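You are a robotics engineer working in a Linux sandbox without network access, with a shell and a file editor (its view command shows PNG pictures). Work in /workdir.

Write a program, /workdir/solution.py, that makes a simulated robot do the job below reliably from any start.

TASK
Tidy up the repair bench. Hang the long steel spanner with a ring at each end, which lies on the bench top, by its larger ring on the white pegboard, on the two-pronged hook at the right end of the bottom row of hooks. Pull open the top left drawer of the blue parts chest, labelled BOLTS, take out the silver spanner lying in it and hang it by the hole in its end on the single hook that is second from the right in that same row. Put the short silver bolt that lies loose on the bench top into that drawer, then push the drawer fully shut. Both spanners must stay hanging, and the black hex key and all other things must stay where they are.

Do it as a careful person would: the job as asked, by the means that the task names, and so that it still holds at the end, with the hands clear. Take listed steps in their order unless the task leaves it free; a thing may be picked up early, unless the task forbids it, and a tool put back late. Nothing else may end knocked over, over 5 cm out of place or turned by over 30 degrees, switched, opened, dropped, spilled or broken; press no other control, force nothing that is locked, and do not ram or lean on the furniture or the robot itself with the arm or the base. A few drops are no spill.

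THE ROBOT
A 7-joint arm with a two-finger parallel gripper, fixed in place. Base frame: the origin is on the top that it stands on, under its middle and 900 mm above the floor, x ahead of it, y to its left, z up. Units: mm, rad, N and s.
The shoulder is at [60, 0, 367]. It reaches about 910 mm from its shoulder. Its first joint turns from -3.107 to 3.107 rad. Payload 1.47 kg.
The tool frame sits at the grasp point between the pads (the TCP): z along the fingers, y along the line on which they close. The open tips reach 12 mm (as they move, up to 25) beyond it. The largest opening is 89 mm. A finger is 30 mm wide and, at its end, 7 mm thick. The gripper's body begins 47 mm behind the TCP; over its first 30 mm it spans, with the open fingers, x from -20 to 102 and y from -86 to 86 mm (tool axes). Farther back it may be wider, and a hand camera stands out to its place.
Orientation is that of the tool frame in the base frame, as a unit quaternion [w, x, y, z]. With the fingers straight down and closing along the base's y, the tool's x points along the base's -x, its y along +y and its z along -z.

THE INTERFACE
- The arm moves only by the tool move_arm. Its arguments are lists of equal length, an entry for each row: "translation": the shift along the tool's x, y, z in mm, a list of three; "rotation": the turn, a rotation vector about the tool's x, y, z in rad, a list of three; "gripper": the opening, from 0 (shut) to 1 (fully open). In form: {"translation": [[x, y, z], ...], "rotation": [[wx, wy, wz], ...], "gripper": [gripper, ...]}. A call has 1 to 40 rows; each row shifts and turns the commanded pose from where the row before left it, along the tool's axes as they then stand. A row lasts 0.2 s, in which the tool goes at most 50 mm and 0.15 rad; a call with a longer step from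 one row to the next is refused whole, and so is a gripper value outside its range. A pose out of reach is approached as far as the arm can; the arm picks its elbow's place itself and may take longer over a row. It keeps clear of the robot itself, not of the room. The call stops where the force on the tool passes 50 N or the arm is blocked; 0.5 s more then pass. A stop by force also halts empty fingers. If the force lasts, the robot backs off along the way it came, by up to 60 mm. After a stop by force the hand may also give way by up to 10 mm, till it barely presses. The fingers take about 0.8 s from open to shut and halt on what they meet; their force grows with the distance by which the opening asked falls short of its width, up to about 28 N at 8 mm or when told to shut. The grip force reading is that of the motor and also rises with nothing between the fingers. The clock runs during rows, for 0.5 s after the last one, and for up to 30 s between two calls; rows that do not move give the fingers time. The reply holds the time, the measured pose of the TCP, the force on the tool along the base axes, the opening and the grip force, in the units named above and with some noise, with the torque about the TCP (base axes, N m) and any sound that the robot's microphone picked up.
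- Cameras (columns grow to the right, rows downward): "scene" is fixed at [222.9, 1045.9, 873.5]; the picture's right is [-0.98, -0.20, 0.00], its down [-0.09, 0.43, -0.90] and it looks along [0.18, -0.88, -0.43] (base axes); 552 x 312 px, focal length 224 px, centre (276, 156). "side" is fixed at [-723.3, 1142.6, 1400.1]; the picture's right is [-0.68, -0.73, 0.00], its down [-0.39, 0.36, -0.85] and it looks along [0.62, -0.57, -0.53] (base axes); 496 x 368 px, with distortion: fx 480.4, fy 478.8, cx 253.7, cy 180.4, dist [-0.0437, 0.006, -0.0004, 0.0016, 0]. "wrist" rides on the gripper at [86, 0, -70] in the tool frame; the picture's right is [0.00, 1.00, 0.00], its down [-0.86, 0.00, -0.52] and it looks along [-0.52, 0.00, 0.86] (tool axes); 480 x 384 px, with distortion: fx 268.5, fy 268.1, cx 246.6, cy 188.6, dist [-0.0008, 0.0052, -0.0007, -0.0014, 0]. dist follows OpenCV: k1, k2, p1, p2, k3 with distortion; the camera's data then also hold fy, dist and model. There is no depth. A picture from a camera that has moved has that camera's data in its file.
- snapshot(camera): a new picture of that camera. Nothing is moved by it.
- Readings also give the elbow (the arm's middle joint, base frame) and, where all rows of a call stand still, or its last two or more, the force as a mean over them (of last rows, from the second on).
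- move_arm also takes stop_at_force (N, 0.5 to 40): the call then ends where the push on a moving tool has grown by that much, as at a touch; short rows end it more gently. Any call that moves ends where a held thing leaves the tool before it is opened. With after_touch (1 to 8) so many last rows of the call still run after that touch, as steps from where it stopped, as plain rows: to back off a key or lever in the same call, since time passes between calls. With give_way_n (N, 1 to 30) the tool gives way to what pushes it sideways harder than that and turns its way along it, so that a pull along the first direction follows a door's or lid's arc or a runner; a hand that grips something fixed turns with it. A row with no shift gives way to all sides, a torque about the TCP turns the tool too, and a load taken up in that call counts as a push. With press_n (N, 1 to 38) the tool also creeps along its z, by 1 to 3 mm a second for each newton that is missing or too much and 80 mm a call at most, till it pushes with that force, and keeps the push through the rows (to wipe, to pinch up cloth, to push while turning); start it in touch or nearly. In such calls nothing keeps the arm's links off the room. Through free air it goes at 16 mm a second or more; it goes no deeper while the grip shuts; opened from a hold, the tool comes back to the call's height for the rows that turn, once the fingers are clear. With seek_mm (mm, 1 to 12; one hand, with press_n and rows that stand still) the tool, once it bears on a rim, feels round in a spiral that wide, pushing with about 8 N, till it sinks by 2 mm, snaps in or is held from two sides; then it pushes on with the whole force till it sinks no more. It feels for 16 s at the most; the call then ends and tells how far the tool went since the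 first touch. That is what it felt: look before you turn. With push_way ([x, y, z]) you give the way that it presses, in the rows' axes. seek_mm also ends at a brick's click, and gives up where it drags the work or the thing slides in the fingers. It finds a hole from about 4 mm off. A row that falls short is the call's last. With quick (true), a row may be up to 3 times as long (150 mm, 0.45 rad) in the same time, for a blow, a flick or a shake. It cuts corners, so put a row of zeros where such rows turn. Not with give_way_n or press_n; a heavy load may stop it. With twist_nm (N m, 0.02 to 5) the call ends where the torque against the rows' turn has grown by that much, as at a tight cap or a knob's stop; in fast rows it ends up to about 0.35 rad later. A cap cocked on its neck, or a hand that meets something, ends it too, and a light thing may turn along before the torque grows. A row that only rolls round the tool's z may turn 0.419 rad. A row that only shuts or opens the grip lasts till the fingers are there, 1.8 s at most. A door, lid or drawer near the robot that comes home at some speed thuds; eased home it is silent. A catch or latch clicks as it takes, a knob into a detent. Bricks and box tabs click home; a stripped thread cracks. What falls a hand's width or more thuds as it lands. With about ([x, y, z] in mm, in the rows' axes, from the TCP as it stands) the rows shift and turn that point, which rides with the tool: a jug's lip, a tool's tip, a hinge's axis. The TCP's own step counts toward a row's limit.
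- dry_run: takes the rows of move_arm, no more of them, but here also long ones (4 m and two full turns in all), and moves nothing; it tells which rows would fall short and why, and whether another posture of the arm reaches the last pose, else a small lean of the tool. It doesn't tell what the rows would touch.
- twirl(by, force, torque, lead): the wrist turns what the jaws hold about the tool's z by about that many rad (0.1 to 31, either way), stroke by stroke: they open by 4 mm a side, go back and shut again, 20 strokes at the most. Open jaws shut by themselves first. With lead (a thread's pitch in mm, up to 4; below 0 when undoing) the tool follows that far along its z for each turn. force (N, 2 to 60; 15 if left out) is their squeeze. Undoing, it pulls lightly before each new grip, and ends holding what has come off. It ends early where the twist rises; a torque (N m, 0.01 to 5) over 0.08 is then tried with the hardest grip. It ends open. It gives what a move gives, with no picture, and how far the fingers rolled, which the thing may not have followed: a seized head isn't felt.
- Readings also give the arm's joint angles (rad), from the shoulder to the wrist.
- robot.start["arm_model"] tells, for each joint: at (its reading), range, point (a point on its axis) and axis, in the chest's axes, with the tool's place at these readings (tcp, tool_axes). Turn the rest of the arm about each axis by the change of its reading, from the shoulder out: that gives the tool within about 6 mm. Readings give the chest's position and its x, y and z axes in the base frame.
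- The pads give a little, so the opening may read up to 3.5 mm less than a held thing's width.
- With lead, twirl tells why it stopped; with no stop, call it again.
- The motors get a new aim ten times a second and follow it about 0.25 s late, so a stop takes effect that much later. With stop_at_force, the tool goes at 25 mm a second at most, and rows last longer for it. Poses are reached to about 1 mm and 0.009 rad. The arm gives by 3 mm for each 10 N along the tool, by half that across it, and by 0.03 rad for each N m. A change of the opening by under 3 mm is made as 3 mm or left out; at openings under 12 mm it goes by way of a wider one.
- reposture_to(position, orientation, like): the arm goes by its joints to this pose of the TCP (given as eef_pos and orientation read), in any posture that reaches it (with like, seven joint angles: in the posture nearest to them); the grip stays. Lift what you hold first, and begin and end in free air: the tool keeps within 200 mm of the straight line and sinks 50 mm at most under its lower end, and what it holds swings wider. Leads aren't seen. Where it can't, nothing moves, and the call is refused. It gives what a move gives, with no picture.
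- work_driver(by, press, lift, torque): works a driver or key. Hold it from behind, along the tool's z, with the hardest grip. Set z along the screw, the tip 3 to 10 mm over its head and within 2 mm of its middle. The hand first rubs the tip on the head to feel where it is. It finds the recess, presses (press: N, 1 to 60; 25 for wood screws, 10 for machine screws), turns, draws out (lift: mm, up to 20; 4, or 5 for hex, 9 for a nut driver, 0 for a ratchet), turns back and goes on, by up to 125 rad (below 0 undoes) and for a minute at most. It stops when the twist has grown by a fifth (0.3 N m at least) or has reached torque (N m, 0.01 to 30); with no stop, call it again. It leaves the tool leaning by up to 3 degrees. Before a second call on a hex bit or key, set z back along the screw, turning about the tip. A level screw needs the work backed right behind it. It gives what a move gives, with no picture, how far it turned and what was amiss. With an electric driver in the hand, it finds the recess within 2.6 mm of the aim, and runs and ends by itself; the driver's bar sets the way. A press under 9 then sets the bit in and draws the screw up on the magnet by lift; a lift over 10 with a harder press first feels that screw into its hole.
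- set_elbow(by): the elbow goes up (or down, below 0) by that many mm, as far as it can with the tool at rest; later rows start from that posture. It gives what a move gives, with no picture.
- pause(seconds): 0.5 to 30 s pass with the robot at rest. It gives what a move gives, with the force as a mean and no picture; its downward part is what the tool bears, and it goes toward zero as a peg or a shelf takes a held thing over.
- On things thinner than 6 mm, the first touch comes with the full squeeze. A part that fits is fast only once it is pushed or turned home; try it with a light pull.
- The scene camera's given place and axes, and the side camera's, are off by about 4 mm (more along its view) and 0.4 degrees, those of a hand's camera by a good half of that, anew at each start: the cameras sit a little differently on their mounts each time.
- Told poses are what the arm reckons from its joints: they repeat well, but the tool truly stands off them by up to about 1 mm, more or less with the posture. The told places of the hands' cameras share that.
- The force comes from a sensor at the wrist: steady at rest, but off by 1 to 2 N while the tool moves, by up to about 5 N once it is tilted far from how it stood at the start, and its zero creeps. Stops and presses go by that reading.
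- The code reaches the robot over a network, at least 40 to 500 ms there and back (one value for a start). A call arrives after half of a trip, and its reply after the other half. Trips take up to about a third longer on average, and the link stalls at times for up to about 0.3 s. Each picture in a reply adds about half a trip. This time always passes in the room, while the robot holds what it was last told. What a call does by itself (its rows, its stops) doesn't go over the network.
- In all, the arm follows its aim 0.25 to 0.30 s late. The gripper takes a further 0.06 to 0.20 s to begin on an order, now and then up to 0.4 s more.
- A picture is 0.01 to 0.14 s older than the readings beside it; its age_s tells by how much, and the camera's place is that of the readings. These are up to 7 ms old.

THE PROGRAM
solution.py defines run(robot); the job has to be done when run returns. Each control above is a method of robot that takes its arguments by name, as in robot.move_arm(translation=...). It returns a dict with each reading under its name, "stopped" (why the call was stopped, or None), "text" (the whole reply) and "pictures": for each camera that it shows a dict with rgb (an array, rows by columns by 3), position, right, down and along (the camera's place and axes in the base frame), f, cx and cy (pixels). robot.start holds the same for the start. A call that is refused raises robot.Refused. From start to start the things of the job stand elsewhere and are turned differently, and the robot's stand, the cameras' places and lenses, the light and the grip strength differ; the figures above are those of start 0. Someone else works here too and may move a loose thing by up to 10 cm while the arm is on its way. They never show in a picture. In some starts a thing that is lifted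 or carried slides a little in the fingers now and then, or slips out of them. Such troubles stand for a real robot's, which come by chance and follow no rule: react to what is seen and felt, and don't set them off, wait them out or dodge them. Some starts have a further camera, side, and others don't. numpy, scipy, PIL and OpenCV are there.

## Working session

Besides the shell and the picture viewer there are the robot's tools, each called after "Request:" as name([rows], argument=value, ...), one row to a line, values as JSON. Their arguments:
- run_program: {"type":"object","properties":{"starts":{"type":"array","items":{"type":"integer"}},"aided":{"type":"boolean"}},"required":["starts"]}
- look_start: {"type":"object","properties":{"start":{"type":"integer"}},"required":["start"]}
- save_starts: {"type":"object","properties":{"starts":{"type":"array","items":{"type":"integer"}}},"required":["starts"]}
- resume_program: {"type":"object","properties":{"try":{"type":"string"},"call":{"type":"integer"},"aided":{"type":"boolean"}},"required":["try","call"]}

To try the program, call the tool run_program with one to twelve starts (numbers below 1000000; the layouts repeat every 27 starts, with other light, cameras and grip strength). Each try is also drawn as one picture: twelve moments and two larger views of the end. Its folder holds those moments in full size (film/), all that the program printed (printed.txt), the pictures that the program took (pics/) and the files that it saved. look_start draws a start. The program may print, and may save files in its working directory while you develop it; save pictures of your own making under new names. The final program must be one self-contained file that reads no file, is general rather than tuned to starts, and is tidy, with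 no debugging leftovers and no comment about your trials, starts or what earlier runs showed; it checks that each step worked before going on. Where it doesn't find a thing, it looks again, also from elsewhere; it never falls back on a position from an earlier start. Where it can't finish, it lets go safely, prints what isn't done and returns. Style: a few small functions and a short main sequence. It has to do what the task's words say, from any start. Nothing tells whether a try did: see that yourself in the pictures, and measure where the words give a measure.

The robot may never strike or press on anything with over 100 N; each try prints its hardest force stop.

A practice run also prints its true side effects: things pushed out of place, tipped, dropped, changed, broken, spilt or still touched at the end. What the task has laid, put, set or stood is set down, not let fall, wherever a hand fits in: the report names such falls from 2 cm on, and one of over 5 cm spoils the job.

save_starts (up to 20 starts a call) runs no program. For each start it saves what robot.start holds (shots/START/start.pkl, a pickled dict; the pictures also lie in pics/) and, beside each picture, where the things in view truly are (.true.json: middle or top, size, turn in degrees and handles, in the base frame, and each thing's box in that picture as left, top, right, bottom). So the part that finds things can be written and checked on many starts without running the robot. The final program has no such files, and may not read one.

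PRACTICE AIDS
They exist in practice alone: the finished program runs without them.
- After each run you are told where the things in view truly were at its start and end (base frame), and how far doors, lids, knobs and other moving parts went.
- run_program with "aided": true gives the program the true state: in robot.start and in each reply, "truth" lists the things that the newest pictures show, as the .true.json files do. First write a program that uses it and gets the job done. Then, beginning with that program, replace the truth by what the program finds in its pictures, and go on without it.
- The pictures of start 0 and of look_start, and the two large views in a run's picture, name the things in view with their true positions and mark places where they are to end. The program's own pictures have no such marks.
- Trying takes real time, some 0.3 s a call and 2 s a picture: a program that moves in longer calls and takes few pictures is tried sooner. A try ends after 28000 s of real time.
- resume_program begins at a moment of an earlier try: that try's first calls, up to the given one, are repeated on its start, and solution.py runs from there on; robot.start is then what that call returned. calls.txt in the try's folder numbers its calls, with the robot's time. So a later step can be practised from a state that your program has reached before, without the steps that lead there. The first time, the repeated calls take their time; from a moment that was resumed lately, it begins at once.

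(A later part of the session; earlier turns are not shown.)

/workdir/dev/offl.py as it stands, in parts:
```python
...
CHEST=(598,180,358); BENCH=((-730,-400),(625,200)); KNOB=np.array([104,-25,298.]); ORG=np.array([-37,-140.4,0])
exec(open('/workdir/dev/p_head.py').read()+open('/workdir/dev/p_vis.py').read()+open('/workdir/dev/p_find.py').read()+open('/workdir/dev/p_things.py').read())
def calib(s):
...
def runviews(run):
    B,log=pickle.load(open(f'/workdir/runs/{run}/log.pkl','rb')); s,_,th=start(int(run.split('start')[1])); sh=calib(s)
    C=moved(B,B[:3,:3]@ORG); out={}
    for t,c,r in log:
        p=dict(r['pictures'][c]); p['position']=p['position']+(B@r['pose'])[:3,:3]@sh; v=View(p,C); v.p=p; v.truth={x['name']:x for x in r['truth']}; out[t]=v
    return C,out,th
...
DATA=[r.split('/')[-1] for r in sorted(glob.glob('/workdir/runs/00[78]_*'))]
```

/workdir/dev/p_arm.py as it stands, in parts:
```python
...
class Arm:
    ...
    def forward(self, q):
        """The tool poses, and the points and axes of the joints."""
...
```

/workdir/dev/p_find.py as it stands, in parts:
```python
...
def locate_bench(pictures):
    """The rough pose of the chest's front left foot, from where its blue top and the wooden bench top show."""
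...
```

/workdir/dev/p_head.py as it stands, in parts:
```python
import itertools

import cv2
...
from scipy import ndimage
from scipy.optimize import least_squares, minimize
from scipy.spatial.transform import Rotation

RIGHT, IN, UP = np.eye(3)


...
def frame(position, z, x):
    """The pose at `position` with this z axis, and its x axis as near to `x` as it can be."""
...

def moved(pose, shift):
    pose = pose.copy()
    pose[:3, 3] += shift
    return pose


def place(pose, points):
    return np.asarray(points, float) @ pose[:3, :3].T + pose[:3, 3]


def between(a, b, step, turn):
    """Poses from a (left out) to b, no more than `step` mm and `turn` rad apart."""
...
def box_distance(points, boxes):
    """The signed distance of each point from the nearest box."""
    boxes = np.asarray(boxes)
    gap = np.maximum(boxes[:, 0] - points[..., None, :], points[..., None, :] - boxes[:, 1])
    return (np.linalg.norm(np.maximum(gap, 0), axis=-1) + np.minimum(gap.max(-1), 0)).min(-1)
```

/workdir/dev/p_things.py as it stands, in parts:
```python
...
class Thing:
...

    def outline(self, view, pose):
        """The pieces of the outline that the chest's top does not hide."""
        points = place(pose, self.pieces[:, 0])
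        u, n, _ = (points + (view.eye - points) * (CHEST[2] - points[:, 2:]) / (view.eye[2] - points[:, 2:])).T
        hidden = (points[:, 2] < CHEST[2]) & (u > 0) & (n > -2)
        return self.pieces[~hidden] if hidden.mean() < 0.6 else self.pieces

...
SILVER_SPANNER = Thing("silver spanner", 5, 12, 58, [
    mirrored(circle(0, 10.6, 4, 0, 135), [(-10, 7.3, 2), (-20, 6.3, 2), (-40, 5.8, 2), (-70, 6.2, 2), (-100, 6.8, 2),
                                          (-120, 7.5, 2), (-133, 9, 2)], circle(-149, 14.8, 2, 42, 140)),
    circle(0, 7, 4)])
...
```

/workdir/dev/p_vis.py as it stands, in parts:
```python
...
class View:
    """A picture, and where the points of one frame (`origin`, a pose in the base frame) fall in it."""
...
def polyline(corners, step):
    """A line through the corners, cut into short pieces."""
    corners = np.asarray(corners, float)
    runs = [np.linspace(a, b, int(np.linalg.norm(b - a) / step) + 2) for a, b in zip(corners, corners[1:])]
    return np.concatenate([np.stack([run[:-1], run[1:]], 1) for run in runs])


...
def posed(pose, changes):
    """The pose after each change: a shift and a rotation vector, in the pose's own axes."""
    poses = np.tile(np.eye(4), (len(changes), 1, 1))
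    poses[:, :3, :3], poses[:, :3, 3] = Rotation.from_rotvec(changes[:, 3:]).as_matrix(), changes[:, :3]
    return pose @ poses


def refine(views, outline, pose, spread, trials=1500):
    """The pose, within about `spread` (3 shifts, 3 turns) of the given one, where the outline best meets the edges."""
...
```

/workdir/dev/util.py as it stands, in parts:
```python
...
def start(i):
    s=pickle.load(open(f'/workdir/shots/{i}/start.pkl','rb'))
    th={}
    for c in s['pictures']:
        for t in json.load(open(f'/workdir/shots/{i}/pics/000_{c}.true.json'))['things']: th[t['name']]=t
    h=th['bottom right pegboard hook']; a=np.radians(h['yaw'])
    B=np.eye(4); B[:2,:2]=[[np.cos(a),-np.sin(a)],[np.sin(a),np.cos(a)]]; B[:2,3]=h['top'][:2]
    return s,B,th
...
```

View /workdir/v/a.png

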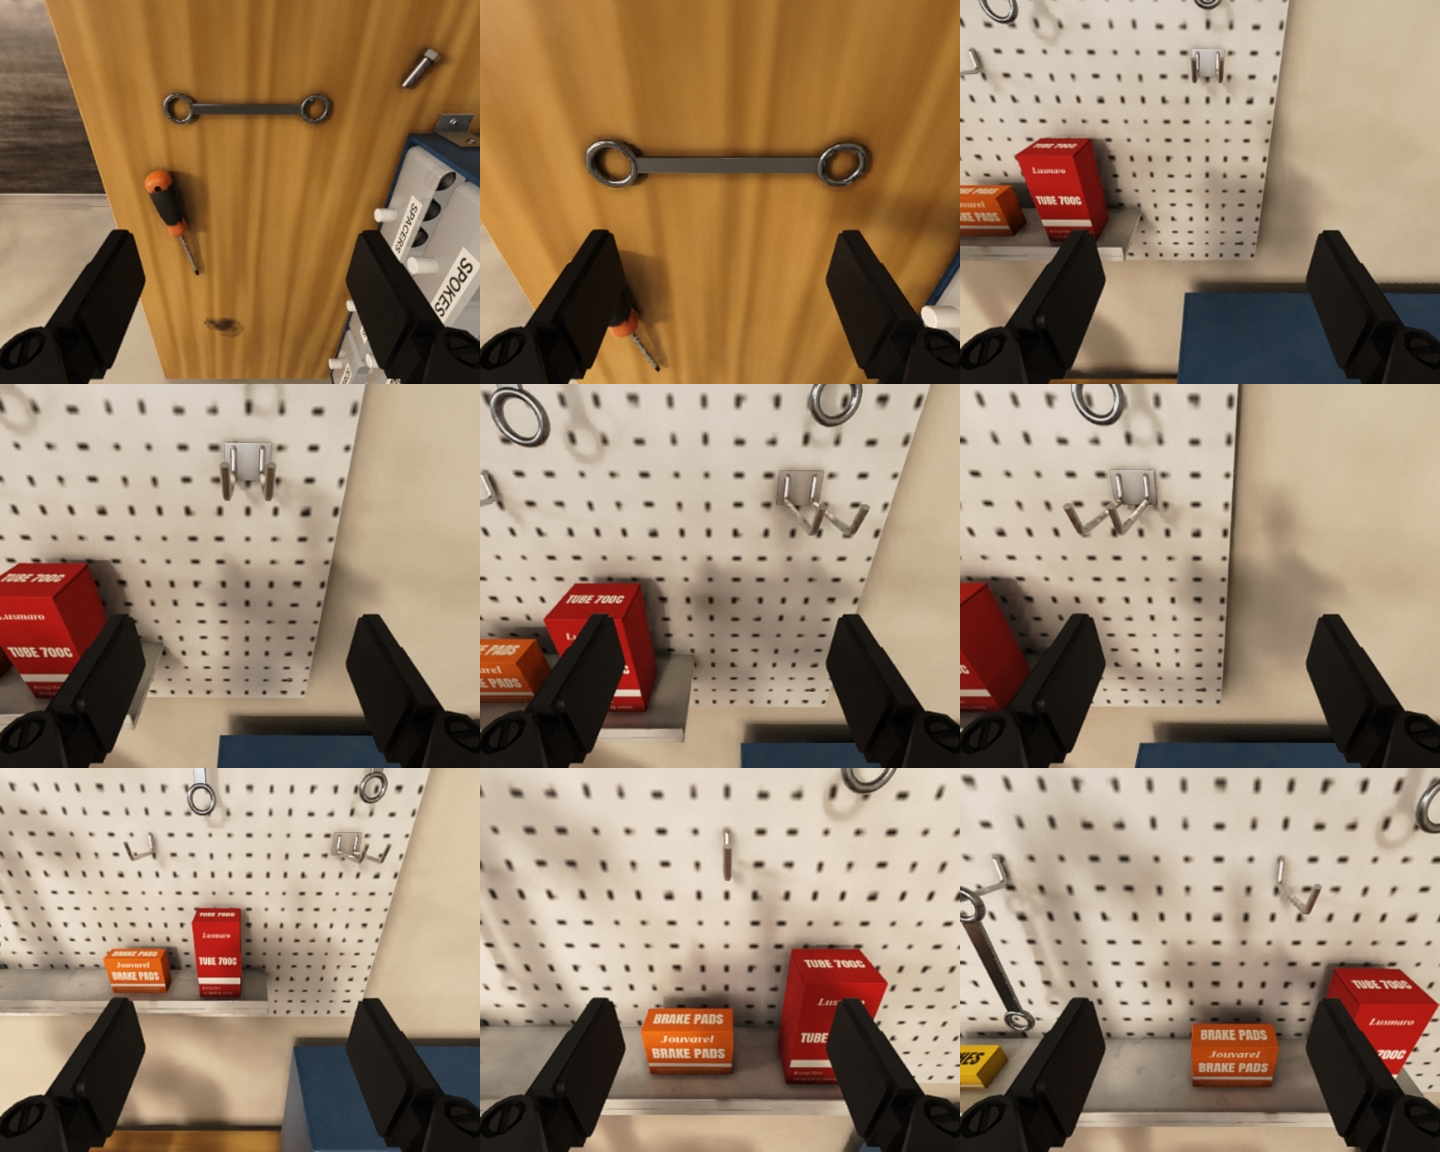

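```bash
cd /workdir; python - <<'E'
import re
s=open('dev/p_head.py').read()
s=s.replace("from scipy.optimize import least_squares, minimize\n","")
s=s.replace('''RIGHT, IN, UP = np.eye(3)
''','''# The furniture, in mm from the front left foot of the parts chest. Boxes are two opposite corners.
RIGHT, IN, UP = np.eye(3)
CHEST = (598, 180, 358)
BENCH = ((-730, -400), (625, 200))
BENCH_TOP = ((-730, -400, 0), (625, 200, 0))
CHEST_TOP = ((0, 0, 358), (598, 180, 358))
ROOM = [((-765, -405, -100), (640, 210, 5)),        # bench
        ((-2, -30, 0), (600, 210, 362)),            # chest and its knobs
        ((-765, 70, 0), (-190, 210, 125)),          # cartons along the wall
        ((-765, 95, 500), (80, 210, 1000)),         # pegboard and what is on it
        ((-3000, 197, -900), (3000, 700, 3000)),    # back wall
        ((715, -3000, -900), (1100, 700, 3000))]    # side wall

# The BOLTS drawer: its knob when it is shut, and its shape when it is pulled out.
KNOB, TRAVEL = np.array([104, -25, 298.0]), 120
OPEN_DRAWER = ((8, -150, 270), (200, 0, 346))
DRAWER_FLOOR = ((12, -118, 278), (196, 37, 278))
DRAWER_MOUTH = np.array([104, -59, 278.0])
DRAWER_WALLS = [((0, -130, 270), (208, -118.5, 344.5)), ((0, 37, 270), (208, 60, 344.5)),
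                ((0, -130, 270), (12.5, 40, 344.5)), ((195.5, -130, 270), (208, 40, 344.5)),
                ((-2, -0.5, 353), (600, 180, 358)), ((-2, -0.5, 0), (6, 180, 358)), ((200, -0.5, 0), (600, 180, 358))]
''')
open('dev/p_head.py','w').write(s)
E
cat > dev/p_grasp.py <<'E'


# ---------------------------------------------------------------- grasps

def tip_depth(opening):
    """How far the finger tips reach beyond the TCP: they swing out as they close."""
    return np.sqrt(55 ** 2 - (opening / 2 - 9) ** 2) - 30


@functools.cache
def hand_points(opening):
    """Points along the outer edges of the fingers, their links, the gripper's body and the camera."""
    y, tip, swing = opening / 2, tip_depth(opening), np.arcsin((opening / 2 - 9) / 55) + 0.463
    knuckle = 35 + 55.5 * np.sin(swing), 55.5 * np.cos(swing) - 91
    lines = [[(15, y, tip), (15, y + 7, tip), (15, y + 7, tip - 36), (15, y, tip - 60)],
             [(7, y + 14, tip - 10), (7, y + 16, tip - 41), (7, y + 34, tip - 59), (7, *knuckle), (7, 50, knuckle[1] - 24)]]
    lines += [np.multiply(line, (-1, 1, 1)) for line in lines]
    lines += [[(-20, 0, -47), (-20, 43, -47), (-14, 50, -50), (20, 50, -50), (27, 43, -47), (27, 0, -47)],
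              [(-20, 45, -47), (-27, 45, -110)], [(27, 45, -47), (32, 45, -110)], [(-30, 20, -83), (-56, 20, -83), (-56, 20, -120)],
              [(40, 6, -120), (74, 14, -78), (97, 14, -63), (110, 14, -84)]]
    side = np.concatenate([polyline(line, 6)[:, 0] for line in lines] + [[line[-1] for line in lines]])
    return np.r_[side, side * [1, -1, 1]]


def pinch(point, yaw, lean, opening):
    """The tool pose that has the finger tips just over the ground on both sides of a point on it.

    The tool's x points to `yaw`, and the hand leans by `lean` toward its camera.
    """
    way, slope = heading(yaw), np.tan(abs(lean))
    tool = frame(point + UP, -UP * np.cos(lean) - way * np.sin(lean), way)
    corner = np.copysign(15, lean), 0, tip_depth(opening)
    ahead = np.copysign(min(30, 5 / (slope + 1e-9)) - 5 * slope, lean) / 2
    return moved(tool, way * ahead - tool[:3, :3] @ corner)


def backed(tool, distance):
    return moved(tool, -distance * tool[:3, 2])


def gaps(poses, points, boxes):
    """For each pose, how far the points that ride with it keep from the boxes."""
    poses = np.float32(poses)
    return box_distance(np.float32(points) @ poses[:, :3, :3].transpose(0, 2, 1) + poses[:, None, :3, 3], np.float32(boxes)).min(1)


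def path_gap(poses, points, boxes):
    return gaps([p for a, b in zip(poses, poses[1:]) for p in between(a, b, 7, 0.07)], points, boxes).min()


def roomy(options, boxes, least, count):
    """The best options (merit, tool pose, opening, ...) that leave the hand room to come in along its axis."""
    kept = []
    for merit, tool, opening, *more in sorted(options, key=lambda option: -option[0]):
        if len(kept) >= count and merit + 10 < kept[count - 1][0]:
            break
        if gaps([tool], hand_points(opening), boxes)[0] > least:
            gap = path_gap([backed(tool, 100), tool], hand_points(opening), boxes)
            if gap > least:
                kept = sorted(kept + [(merit + min(gap, 10), tool, opening, *more)], key=lambda option: -option[0])
    return kept[:count]


def drawer_grips(thing, pose):
    """Grips across the thing's shank for which there is room in the drawer."""
    opening = thing.width + 14
    options = [(-0.05 * abs(along - thing.grip) - 8 * abs(lean), pinch(thing.under(pose, along), yaw_of(pose), lean, opening), opening)
               for along in range(thing.grip - 20, thing.grip + 25, 4) for lean in np.radians(range(-24, 25, 4))]
    return roomy(options, DRAWER_WALLS, 4.5, 3)


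def twists(thing, pose):
    """Strokes that straddle a spanner slantwise and close part way, so that it turns toward the drawer's diagonal."""
    yaw, options = yaw_of(pose), []
    for opening, lean in itertools.product((40, 52, 64, 76, 88), np.radians(range(-40, 41, 4))):
        slope, angles = np.tan(abs(lean)) + 1e-9, np.radians(np.arange(75))
        skew = angles[opening * np.cos(angles) - min(30, 8 / slope + 8 * slope) * np.sin(angles) > thing.width + 10].max()
        for way, along in itertools.product((yaw + skew, yaw - skew, yaw + skew + np.pi, yaw - skew + np.pi), range(40, 116, 6)):
            slant = np.arcsin(abs(np.sin(way)))
            spare = max(slant - 0.85, 0)
            narrow = round((thing.width + 30 * np.sin(spare)) / np.cos(spare) + 3)
            ring = heading(way) * np.sign(np.cos(way - yaw))
            if slant > 0.8 and narrow < opening:
                last = pinch(DRAWER_MOUTH + 4 * IN + ring * (thing.middle[0] + along) * [-1, 0, 0], way, 0, narrow)
                options.append((-2 * np.sign(ring[1]) - 6 * abs(lean) - 0.04 * abs(along - thing.grip),
                                pinch(thing.under(pose, along), way, lean, opening), opening, last, narrow))
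    return options


def rakes(thing, pose):
    """Strokes that reach behind a spanner deep in the drawer and draw it forward."""
    middle, options = thing.under(pose, -thing.middle[0]), []
    for lean in np.radians(range(-44, -15, 4)):
        first = pinch(middle, np.pi / 2, lean, 24)
        first = moved(first, IN * (middle[1] + 11 + 20 * abs(np.sin(yaw_of(pose))) - place(first, (-15, 0, tip_depth(24)))[1]))
        options.append((-20 + 6 * lean, first, 24, moved(first, IN * (DRAWER_MOUTH[1] - 8 - middle[1])), 24))
    return options if middle[1] > DRAWER_MOUTH[1] + 10 else []


def way_out_of_drawer(thing, held, tool):
    """Tool poses that lift the held thing, turn it across the drawer and take it up through the opening."""
    yaw = yaw_of(tool @ held)
    across = np.pi * np.round(yaw / np.pi)
    body, paths = place(held, thing.loops[0]), []
    for slant, lift, share in itertools.product((0.2, 0.35), (8, 20, 32), (0, 0.15, 0.35)):
        way = heading(across + np.clip(yaw - across, -slant, slant))
        last = frame(DRAWER_MOUTH + 50 * UP - thing.middle[0] * way, UP, way) @ np.linalg.inv(held)
        paths.append([tool, moved(tool, lift * UP + share * (last - tool)[:3, 3] * [1, 1, 0]), last, moved(last, 90 * UP)])
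    return max(paths, key=lambda path: min(path_gap(path, hand_points(thing.width), DRAWER_WALLS) - 3, path_gap(path, body, DRAWER_WALLS)))[1:]
E
python - <<'E'
s=open('/workdir/dev/p_head.py').read()
s=s.replace("import itertools\n","import functools\nimport itertools\n")
s=s.replace('''def moved(pose, shift):''','''def heading(yaw):
    return np.array([np.cos(yaw), np.sin(yaw), 0])


def yaw_of(pose):
    return np.arctan2(pose[1, 0], pose[0, 0])


def moved(pose, shift):''')
open('/workdir/dev/p_head.py','w').write(s)
s=open('/workdir/dev/p_things.py').read()
s=s.replace('''    def outline(self, view, pose):''','''    def under(self, pose, along):
        """The point of the ground under the thing, so far along it."""
        return place(pose, (-along, 0, -self.rest))

    def outline(self, view, pose):''')
open('/workdir/dev/p_things.py','w').write(s)
E
cat > dev/t_grasp2.py <<'E'
exec(open('/workdir/dev/offl.py').read()+open('/workdir/dev/p_grasp.py').read())
CASES=[(70.7,-158.4,206),(72,-177,124),(68,-206,0),(70,-157,6),(63,-186,194),(64,-211,184),(98,-179,244),(67,-199,-28),(69,-214,-3),(71,-178,-51),(71,-180,-119),(46,-177,58),(67,-235,0),(67,-145,0),(67,-180,0),(67,-182,48),(67,-182,-48),(67,-182,40),(67,-182,-40),(67,-190,35)]
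th=SILVER_SPANNER
for u,n,yaw in CASES:
    a=np.radians(yaw+180); way=heading(a); P=frame(np.array([u+37,n+140.4,283])+76.4*way,UP,way)
    t=time.time(); G=drawer_grips(th,P)
    d=lambda T:(np.round(T[:3,3]),round(np.degrees(yaw_of(T))),round(np.degrees(np.arcsin(T[2,0]*-1))))
    if G:
        m,T,w=G[0]; held=np.linalg.inv(T)@P; path=[T]+way_out_of_drawer(th,held,T)
        print((u,n,yaw),'grip',round(float(m),1),*d(T),'along',round(held[0,3]),'gap %.1f'%path_gap([backed(T,100),T],hand_points(w),DRAWER_WALLS),'out %.1f %.1f'%(path_gap(path,hand_points(12),DRAWER_WALLS),path_gap(path,place(held,th.loops[0]),DRAWER_WALLS)),round(time.time()-t,1)); continue
    O=twists(th,P)+rakes(th,P); G=roomy(O,DRAWER_WALLS,4.5,3)
    if not G: print((u,n,yaw),'NONE',len(O)); continue
    m,T,w,L,w2=G[0]
    g=min(gaps([p],hand_points(round(o)),DRAWER_WALLS)[0] for p,o in zip(*(lambda ps:(ps,np.linspace(w,w2,len(ps))))(between(T,L,3,.03))))
    print((u,n,yaw),'stroke',round(float(m),1),*d(T),w,'->',*d(L),w2,'gap %.1f stroke gap %.1f'%(path_gap([backed(T,100),T],hand_points(w),DRAWER_WALLS),g),round(time.time()-t,1))
E
python dev/t_grasp2.py
```

```text
(70.7, -158.4, 206) stroke 4.0 [108. -16. 301.] 85 -28 76 -> [104. -55. 303.] 85 0 40 gap 9.6 stroke gap 7.9 1.1
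(72, -177, 124) grip 9.8 [122. -55. 304.] -56 0 along 54 gap 12.4 out 14.6 0.6 0.2
(68, -206, 0) stroke 8.5 [ 93. -65. 292.] -123 -4 88 -> [ 98. -55. 304.] -123 0 20 gap 7.2 stroke gap 8.2 0.8
(70, -157, 6) stroke -13.8 [105.  -6. 308.] 90 -36 24 -> [105. -56. 308.] 90 -36 24 gap 12.1 stroke gap -2.3 1.2
(63, -186, 194) stroke 6.7 [106. -45. 293.] 71 -8 88 -> [106. -55. 304.] 71 0 28 gap 11.3 stroke gap 8.8 0.8
(64, -211, 184) stroke 6.5 [108. -69. 293.] -119 -8 88 -> [106. -55. 304.] -119 0 22 gap 9.8 stroke gap 11.5 1.0
(98, -179, 244) grip 6.7 [132. -45. 306.] 64 -12 along 77 gap 9.6 out 12.0 -2.4 0.3
(67, -199, -28) stroke 7.8 [ 93. -53. 301.] -66 0 52 -> [100. -55. 304.] -66 0 25 gap 13.1 stroke gap 15.3 0.5
(69, -214, -3) stroke 3.2 [ 99. -72. 293.] -60 -8 88 -> [102. -55. 304.] -60 0 21 gap 6.6 stroke gap 8.1 1.3
(71, -178, -51) grip 5.4 [112. -43. 308.] 129 -24 along 66 gap 10.2 out 13.4 6.1 0.2
(71, -180, -119) grip 6.6 [105. -45. 307.] 61 -16 along 73 gap 11.3 out 12.5 -0.8 0.2
(46, -177, 58) grip 5.9 [ 75. -49. 304.] -122 0 along 62 gap 6.1 out 9.9 -0.1 0.3
(67, -235, 0) NONE 3692
(67, -145, 0) stroke -16.6 [102.   2. 308.] 90 -40 24 -> [102. -61. 308.] 90 -40 24 gap 7.6 stroke gap -5.6 1.3
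(67, -180, 0) stroke 7.3 [105. -38. 300.] 58 -24 76 -> [105. -55. 304.] 58 0 20 gap 8.5 stroke gap 7.4 1.0
(67, -182, 48) grip 9.8 [ 89. -58. 304.] -132 0 along 54 gap 10.2 out 12.6 8.0 0.2
(67, -182, -48) grip 5.4 [108. -46. 308.] 132 -24 along 66 gap 11.6 out 13.9 8.0 0.2
(67, -182, 40) grip 5.4 [ 87. -56. 306.] -140 8 along 57 gap 6.5 out 11.0 8.0 0.2
(67, -182, -40) grip 0.3 [109. -46. 308.] 140 -24 along 66 gap 4.9 out 10.2 8.0 0.2
(67, -190, 35) grip 3.1 [ 82. -65. 306.] -145 -8 along 46 gap 4.8 out 10.3 8.0 0.2
```

```bash
cd /workdir; python - <<'E'
s=open('dev/p_grasp.py').read()
a=s.index('def twists'); b=s.index('def way_out_of_drawer')
s=s[:a]+'''def twists(thing, pose):
    """Strokes that straddle a spanner slantwise and close part way, which turns it onto the drawer's diagonal."""
    yaw, options = yaw_of(pose), []
    for opening, lean in itertools.product((40, 52, 64, 76, 88), np.radians(range(-40, 41, 4))):
        slope, angles = np.tan(abs(lean)) + 1e-9, np.radians(np.arange(75))
        skew = angles[opening * np.cos(angles) - min(30, 8 / slope + 8 * slope) * np.sin(angles) > thing.width + 10].max()
        for turn, flip, offset in itertools.product((skew, -skew), (0, np.pi), (14, 20, 26)):
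            ring, way = heading(yaw + turn), yaw + turn + flip
            spare = np.arcsin(abs(ring[1])) - 0.82
            narrow = round((thing.width + 30 * np.sin(spare)) / np.cos(spare) + 3)
            offset = -offset * np.sign(ring[1])
            if spare > 0 and narrow < opening:
                first = pinch(thing.under(pose, -thing.middle[0] - offset), way, lean, opening)
                last = pinch(DRAWER_MOUTH + (offset * ring[0], 4, 0), way, 0, narrow)
                options.append((np.sign(offset) - 6 * abs(lean) - 0.2 * abs(abs(offset) - 20), first, opening, last, narrow))
    return options


def rakes(thing, pose):
    """Strokes that reach behind a spanner deep in the drawer and draw it forward."""
    middle = thing.under(pose, -thing.middle[0])

    def behind(depth, lean):
        tool = pinch(middle, np.pi / 2, lean, 24)
        return moved(tool, IN * (depth + 11 + 25 * abs(pose[1, 0]) - place(tool, (-15, 0, tip_depth(24)))[1]))

    leans = np.radians(range(-44, -15, 4)) if middle[1] > DRAWER_MOUTH[1] + 10 else []
    return [(6 * lean - 20, behind(middle[1], lean), 24, behind(DRAWER_MOUTH[1], -0.3), 24) for lean in leans]


'''+s[b:]
open('dev/p_grasp.py','w').write(s)
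E
python dev/t_grasp2.py | grep -v ' grip '
cat > dev/t_grasp3.py <<'E'
exec(open('/workdir/dev/offl.py').read()+open('/workdir/dev/p_grasp.py').read())
th=SILVER_SPANNER; rng=np.random.default_rng(1); res=[]
while len(res)<120:
    a=rng.uniform(0,2*np.pi); way=heading(a); m=np.array([rng.uniform(60,150),rng.uniform(-110,30),283]); P=frame(m+76.4*way,UP,way)
    if gaps([P],th.loops[0],DRAWER_WALLS)[0]<-1: continue
    if drawer_grips(th,P): res.append('g'); continue
    G=roomy(twists(th,P)+rakes(th,P),DRAWER_WALLS,4.5,3)
    if not G: print('none',m.round(),round(np.degrees(a))); res.append('n'); continue
    _,T,w,L,w2=G[0]
    g=min(gaps([p],hand_points(round(o)),DRAWER_WALLS)[0] for p,o in zip(*(lambda ps:(ps,np.linspace(w,w2,len(ps))))(between(T,L,3,.03))))
    if g<3: print('tight',m.round(),round(np.degrees(a)),g,w)
    res.append('r' if w==24 else 't')
print({k:res.count(k) for k in set(res)})
E
python dev/t_grasp3.py
```

```text
(70.7, -158.4, 206) stroke 1.3 [ 97. -22. 303.] 78 -24 64 -> [101. -55. 303.] 78 0 35 gap 6.0 stroke gap 7.0 0.3
(68, -206, 0) stroke 6.6 [ 90. -65. 292.] -123 -4 88 -> [ 96. -55. 304.] -123 0 20 gap 7.2 stroke gap 8.2 0.3
(70, -157, 6) stroke -13.8 [105.  -6. 308.] 90 -36 24 -> [105. -38. 307.] 90 -17 24 gap 11.6 stroke gap 12.9 0.3
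(63, -186, 194) stroke 4.8 [ 87. -50. 300.] -120 4 64 -> [ 97. -55. 304.] -120 0 22 gap 7.4 stroke gap 7.9 0.3
(64, -211, 184) stroke 4.6 [ 84. -70. 298.] -124 -8 76 -> [ 93. -55. 304.] -124 0 20 gap 6.4 stroke gap 7.9 0.4
(67, -199, -28) stroke 8.6 [119. -66. 304.] -55 -4 40 -> [115. -55. 304.] -55 0 19 gap 10.9 stroke gap 11.8 0.2
(69, -214, -3) stroke 2.5 [118. -73. 293.] -60 -8 88 -> [111. -55. 304.] -60 0 22 gap 5.6 stroke gap 7.1 0.3
(67, -235, 0) NONE 720
(67, -145, 0) stroke -16.6 [102.   2. 308.] 90 -40 24 -> [102. -41. 307.] 90 -17 24 gap 7.6 stroke gap 9.2 0.3
(67, -180, 0) stroke -12.1 [102. -23. 308.] 90 -20 24 -> [102. -41. 307.] 90 -17 24 gap 13.6 stroke gap 15.7 0.3
none [104.  27. 283.] 101
none [ 74.  26. 283.] 100
none [105. -99. 283.] 248
none [ 144. -107.  283.] 304
none [ 115. -105.  283.] 234
none [101.   7. 283.] 348
none [ 138. -103.  283.] 262
none [102.  12. 283.] 175
none [105. -81. 283.] 195
none [ 105. -105.  283.] 212
none [ 74. -82. 283.] 274
none [ 87.  24. 283.] 88
none [100.  -8. 283.] 336
none [ 143. -104.  283.] 239
none [ 71. -80. 283.] 281
none [ 65. -78. 283.] 283
none [103. -84. 283.] 15
none [ 66. -39. 283.] 239
none [100. -89. 283.] 175
none [  62. -105.  283.] 285
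none [ 130. -108.  283.] 270
none [ 61. -81. 283.] 276
none [135. -75. 283.] 266
none [101. -75. 283.] 180
none [ 142. -100.  283.] 287
none [ 122. -109.  283.] 260
none [ 81.  27. 283.] 97
none [133. -95. 283.] 85
none [137. -93. 283.] 65
none [102.   5. 283.] 357
none [110. -89. 283.] 10
none [ 77. -95. 283.] 271
none [ 79. -96. 283.] 283
none [ 142. -105.  283.] 256
none [109.  25. 283.] 81
none [  74. -109.  283.] 271
none [121.  29. 283.] 95
none [  80. -101.  283.] 278
none [  69. -106.  283.] 92
none [ 118. -103.  283.] 236
none [ 141. -103.  283.] 295
none [ 79. -38. 283.] 223
none [ 82. -98. 283.] 291
none [140. -97. 283.] 266
none [141. -81. 283.] 271
none [  70. -109.  283.] 84
{'n': 46, 'g': 27, 't': 29, 'r': 18}
```

```bash
cd /workdir; cat > dev/t_grasp3.py <<'E'
exec(open('/workdir/dev/offl.py').read()+open('/workdir/dev/p_grasp.py').read())
th=SILVER_SPANNER
for yaw in range(0,360,15):
    row=''
    for n in range(-104,24,6):
        a=np.radians(yaw); way=heading(a); m=np.array([104,n,283]); P=frame(m+76.4*way,UP,way)
        X=place(P,th.loops[0])
        if X[:,1].min()<-118.5 or X[:,1].max()>37: row+=' '; continue
        if drawer_grips(th,P): row+='g'; continue
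        O=twists(th,P)+rakes(th,P); G=roomy(O,DRAWER_WALLS,4.5,1)
        if not G: row+='2' if roomy(O,DRAWER_WALLS,2,1) else '.'; continue
        row+='r' if G[0][2]==24 else 't'
    print('%3d'%yaw,row)
    if yaw>=180: break
E
python dev/t_grasp3.py
```

```text
  0  ....2tttttrrrrrrr....
 15     2ttttttttrrrr..   
 30        ttttttttr      
 45          gggt         
 60                       
 75                       
 90                       
105                       
120                       
135          gggt         
150        ttttttttr      
165     2ttttttttrrrr..   
180  ....2tttttrrrrrrr....
```

```bash
cd /workdir; cat > dev/t_frame2.py <<'E'
exec(open('/workdir/dev/offl.py').read())
def e(C,P):
    D=np.linalg.inv(C)@P; return np.round(np.r_[place(D,(100,0,300))-(100,0,300),np.degrees(np.arctan2(D[1,0],D[0,0]))],1)
RIM=polyline([(-1,100,358),(-1,0,358),(300,0,358)],5)
for run in DATA:
    C,V,th=runviews(run); I=np.eye(4); P1=posed(C,np.array([[3,-3,0,0,0,.01]]))[0]
    k=View(V['knob'].p,I); t=View(V['in'].p,I)
    P2,s2=refine([k],corner_outline,P1,[12,12,0,0,0,.03])
    P3,s3=refine([k],drawer_outline,P2,[0,60,0,0,0,0])
    P4,s4=refine([t],lambda *_:RIM,P2,[5,5,0,0,0,.02])
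    P5,s5=refine([k],corner_outline,P1,[12,12,3,0,0,.03])
    print(run[4:],e(C,P2),f'{s2:.2f}',(np.linalg.inv(P2)@P3)[1,3].round(1),f'{s3:.2f}',e(C,P4),f'{s4:.2f}',e(C,P5),f'{s5:.2f}')
E
python dev/t_frame2.py
cat > dev/t_frame3.py <<'E'
exec(open('/workdir/dev/offl.py').read())
def e(C,P):
    D=np.linalg.inv(C)@P; return np.round(np.r_[(place(D,(100,0,300))-(100,0,300))[:2],np.degrees(np.arctan2(D[1,0],D[0,0]))],1)
for i in range(0,40):
    s,B,th=start(i); C=moved(B,B[:3,:3]@ORG); I=np.eye(4); out=[]
    for names in (('scene','wrist'),tuple(s['pictures'])):
        pics=[s['pictures'][c] for c in names]
        P,s0=locate_bench(pics); P,s1=refine([View(p,I) for p in pics],chest_outline,P,[150,45,0,0,0,.13],8000)
        out+=[e(C,P),'%.2f %.2f'%(s0,s1)]
    print(i,*out,place(np.linalg.inv(C),s['eef_pos']).round())
E
python dev/t_frame3.py
```

```text
start2 [-0.7 -1.2  0.   0. ] 0.77 -0.6 0.55 [-1.9 -2.8 -0.  -0. ] 0.96 [-0.7 -1.8  0.4 -0.4] 0.79
start4 [-1.4  3.2 -0.   1.2] 0.57 0.2 0.49 [-1.9 -1.2 -0.   0.4] 0.90 [-1.   0.   2.  -0.2] 0.74
start5 [-0.9  1.6  0.   0.4] 0.73 -0.4 0.59 [-1.5 -1.9  0.   0.1] 0.87 [-0.7 -0.1  1.2 -0.3] 0.81
start9 [-0.1  0.4 -0.   0.3] 0.68 -0.0 0.57 [-1.6 -3.4 -0.   0.1] 0.85 [ 0.1 -1.3  1.2 -0.4] 0.74
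start12 [1.3 0.1 0.  0.2] 0.71 0.2 0.46 [-0.6 -2.2  0.   0. ] 0.81 [ 1.5 -0.9  0.8 -0.3] 0.75
start13 [-0.1  1.3 -0.  -0.2] 0.74 0.6 0.52 [ 0.1 -2.1 -0.  -0.3] 0.84 [ 0.1 -0.5  1.4 -1. ] 0.82
start15 [ 0.2  0.2  0.  -0.3] 0.70 0.5 0.47 [-0.3 -4.3  0.   0.1] 0.88 [ 0.2 -0.9  0.9 -0.7] 0.74
start17 [-1.1  1.2  0.  -0.2] 0.78 0.1 0.53 [-1.2 -1.9  0.   0.1] 0.88 [-1.1  0.5  0.5 -0.5] 0.79
start18 [0.2 0.6 0.  0. ] 0.77 -0.6 0.46 [-0.1 -2.2  0.   0.2] 0.86 [ 0.3 -0.4  0.7 -0.4] 0.80
start19 [ 0.5  0.6 -0.  -0.6] 0.72 -0.4 0.44 [-0.3 -2.3 -0.  -0.3] 0.81 [ 0.5 -0.2  0.7 -0.9] 0.73
start21 [-1.8  3.3  0.   0.8] 0.63 1.2 0.53 [-2.9 -0.7  0.  -0.1] 0.85 [-1.4  0.4  2.  -0.4] 0.80
start22 [1.1 0.3 0.  0.8] 0.73 -0.8 0.51 [ 0.5 -3.1  0.   0.6] 0.86 [ 1.1 -0.3  0.5  0.4] 0.75
start23 [1.4 2.6 0.  0.4] 0.70 -0.1 0.61 [ 0.8 -2.3  0.   0.3] 0.84 [ 1.6  0.3  1.8 -0.4] 0.81
start24 [0.6 0.4 0.  0.4] 0.72 -0.7 0.41 [-0.1 -2.2  0.   0.4] 0.85 [ 0.8 -0.9  0.6 -0.2] 0.76
start26 [-0.4 -0.6  0.  -0.6] 0.73 -0.5 0.44 [-0.2 -3.   0.  -0.2] 0.80 [-0.4 -0.9  0.3 -0.7] 0.74
0 [3.2 1.  0.8] 2.24 0.46 [3.8 0.8 0.6] 3.43 0.46 [148. 108. 590.]
1 [ 0.6 -2.   0.3] 2.34 0.52 [-1.2 -2.9  0.3] 4.09 0.58 [  -8. -233.  590.]
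2 [-5.1 -1.4  0.6] 2.14 0.57 [-4.5 -1.9  0.3] 3.73 0.51 [-297.   47.  589.]
3 [-2.1 -0.8  0.1] 2.08 0.48 [ 1.7 -1.   0.1] 3.33 0.51 [  92. -251.  589.]
4 [0.9 0.1 1.3] 2.65 0.61 [0.  0.9 0.5] 4.15 0.58 [ 12. -16. 589.]
5 [-1.4 -1.   0.2] 2.43 0.56 [-0.6 -0.9  0.2] 3.91 0.60 [211.  22. 590.]
6 [14.5  1.7 -0.1] 1.45 0.39 [5.3 1.5 0.3] 3.01 0.42 [147. 108. 589.]
7 [ 2.8 -0.8 -0.2] 1.84 0.45 [-0.6 -1.3 -0.3] 3.48 0.45 [149. 110. 589.]
8 [-2.  -0.7  0.5] 2.10 0.46 [ 4.2 -0.3  0.2] 3.54 0.51 [153. 113. 589.]
9 [-1.3  2.4  0.2] 1.52 0.48 [-2.7  0.2 -0.3] 2.90 0.46 [-363.   45.  589.]
10 [ 3.5 -0.8 -0.3] 2.04 0.50 [ 3.7 -0.7 -0.2] 3.40 0.51 [  92. -251.  589.]
11 [2.1 1.5 0. ] 1.81 0.49 [2.4 1.6 0.3] 3.37 0.52 [-347.   46.  590.]
12 [-2.3  0.6  0.3] 1.77 0.33 [-1.5  2.1  0.1] 2.91 0.35 [-84. -67. 590.]
13 [ 0.  -1.5 -0.1] 1.16 0.44 [ 0.1 -1.4 -0.1] 2.47 0.48 [151. 111. 589.]
14 [-1.1 -0.2  0.2] 2.57 0.46 [-1.8 -0.6  0.3] 4.11 0.48 [-82. -70. 590.]
15 [ 6.1 -2.9  0.1] 1.18 0.44 [ 1.6 -2.9  0.3] 2.74 0.52 [-351.   46.  589.]
16 [1.1 0.8 0. ] 1.71 0.48 [-3.2  1.6  0.2] 2.81 0.45 [  93. -256.  590.]
17 [-12.2  -3.9   0.3] 2.61 0.50 [ 0.7 -3.   0.6] 3.92 0.54 [-81. -72. 589.]
18 [14.8  2.3  0.1] 2.03 0.48 [-4.2  1.4  0. ] 3.58 0.45 [212.  23. 590.]
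19 [0.2 1.3 0.3] 2.20 0.56 [-3.3 -0.3  0.6] 3.62 0.60 [-80. -72. 590.]
20 [-2.   1.3  0.2] 1.75 0.38 [ 4.6 -2.1 -0.1] 2.64 0.36 [  93. -250.  590.]
21 [-0.4 -1.3  0.1] 1.96 0.54 [-1.1 -1.8  0.1] 3.45 0.53 [  7. -10. 590.]
22 [-1.7  1.3 -1. ] 1.51 0.42 [0.3 2.2 0.3] 3.02 0.54 [-348.   46.  590.]
23 [5.2 1.3 0.1] 1.56 0.49 [5.4 1.4 0.2] 2.76 0.47 [149. 109. 589.]
24 [0.1 2.8 0.6] 2.45 0.57 [1.9 4.3 0.8] 4.09 0.58 [-79. -72. 590.]
25 [ 0.3 -0.2  0. ] 1.93 0.52 [-0.8 -0.   0. ] 3.25 0.51 [  93. -252.  590.]
26 [ 0.6 -0.2  0.2] 2.65 0.52 [ 0.1 -1.2  0.2] 3.74 0.52 [  7.  -8. 589.]
27 [-2.5  1.1  0.1] 1.57 0.47 [4.9 0.9 0. ] 3.05 0.47 [147. 108. 589.]
28 [-12.4   0.4   0.1] 1.19 0.53 [ 0.3  0.  -0.2] 2.64 0.59 [  -8. -234.  589.]
29 [8.2 2.1 0.2] 2.30 0.55 [2.1 1.7 0.2] 4.16 0.54 [-297.   47.  590.]
30 [ 0.8 -0.5 -0.5] 1.39 0.37 [ 1.9 -0.2 -0.2] 2.49 0.45 [  93. -251.  590.]
31 [ 3.9 -0.   0.2] 2.38 0.54 [ 3.9 -0.2  0.2] 4.02 0.57 [ 12. -15. 590.]
32 [ 0.2 -3.6 -0.1] 2.30 0.48 [-0.9 -3.3 -0.1] 3.96 0.51 [212.  22. 590.]
33 [ 2.9 -1.7  0. ] 2.17 0.53 [ 1.8 -1.8  0.2] 3.80 0.51 [147. 108. 589.]
34 [7.2 0.5 2.8] 1.71 0.45 [-1.3 -2.7  0.3] 3.24 0.46 [149. 109. 589.]
35 [ 2.6 -1.9  0.5] 2.10 0.51 [-1.2 -2.8  0.8] 3.38 0.53 [153. 112. 590.]
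36 [-4.4 -6.7 -2. ] 1.70 0.34 [-1.8 -3.5  0.3] 3.15 0.44 [-364.   45.  590.]
37 [-0.9 -3.2 -0.6] 2.03 0.45 [-1.1 -1.7 -0.2] 3.23 0.49 [  93. -252.  589.]
38 [-0.3  2.2  0.2] 0.52 0.49 [0.4 1.8 0.2] 2.11 0.53 [-348.   46.  590.]
39 [-0.  -0.7 -0.1] 2.28 0.53 [ 0.7 -2.  -0.1] 3.60 0.48 [-84. -67. 589.]
```

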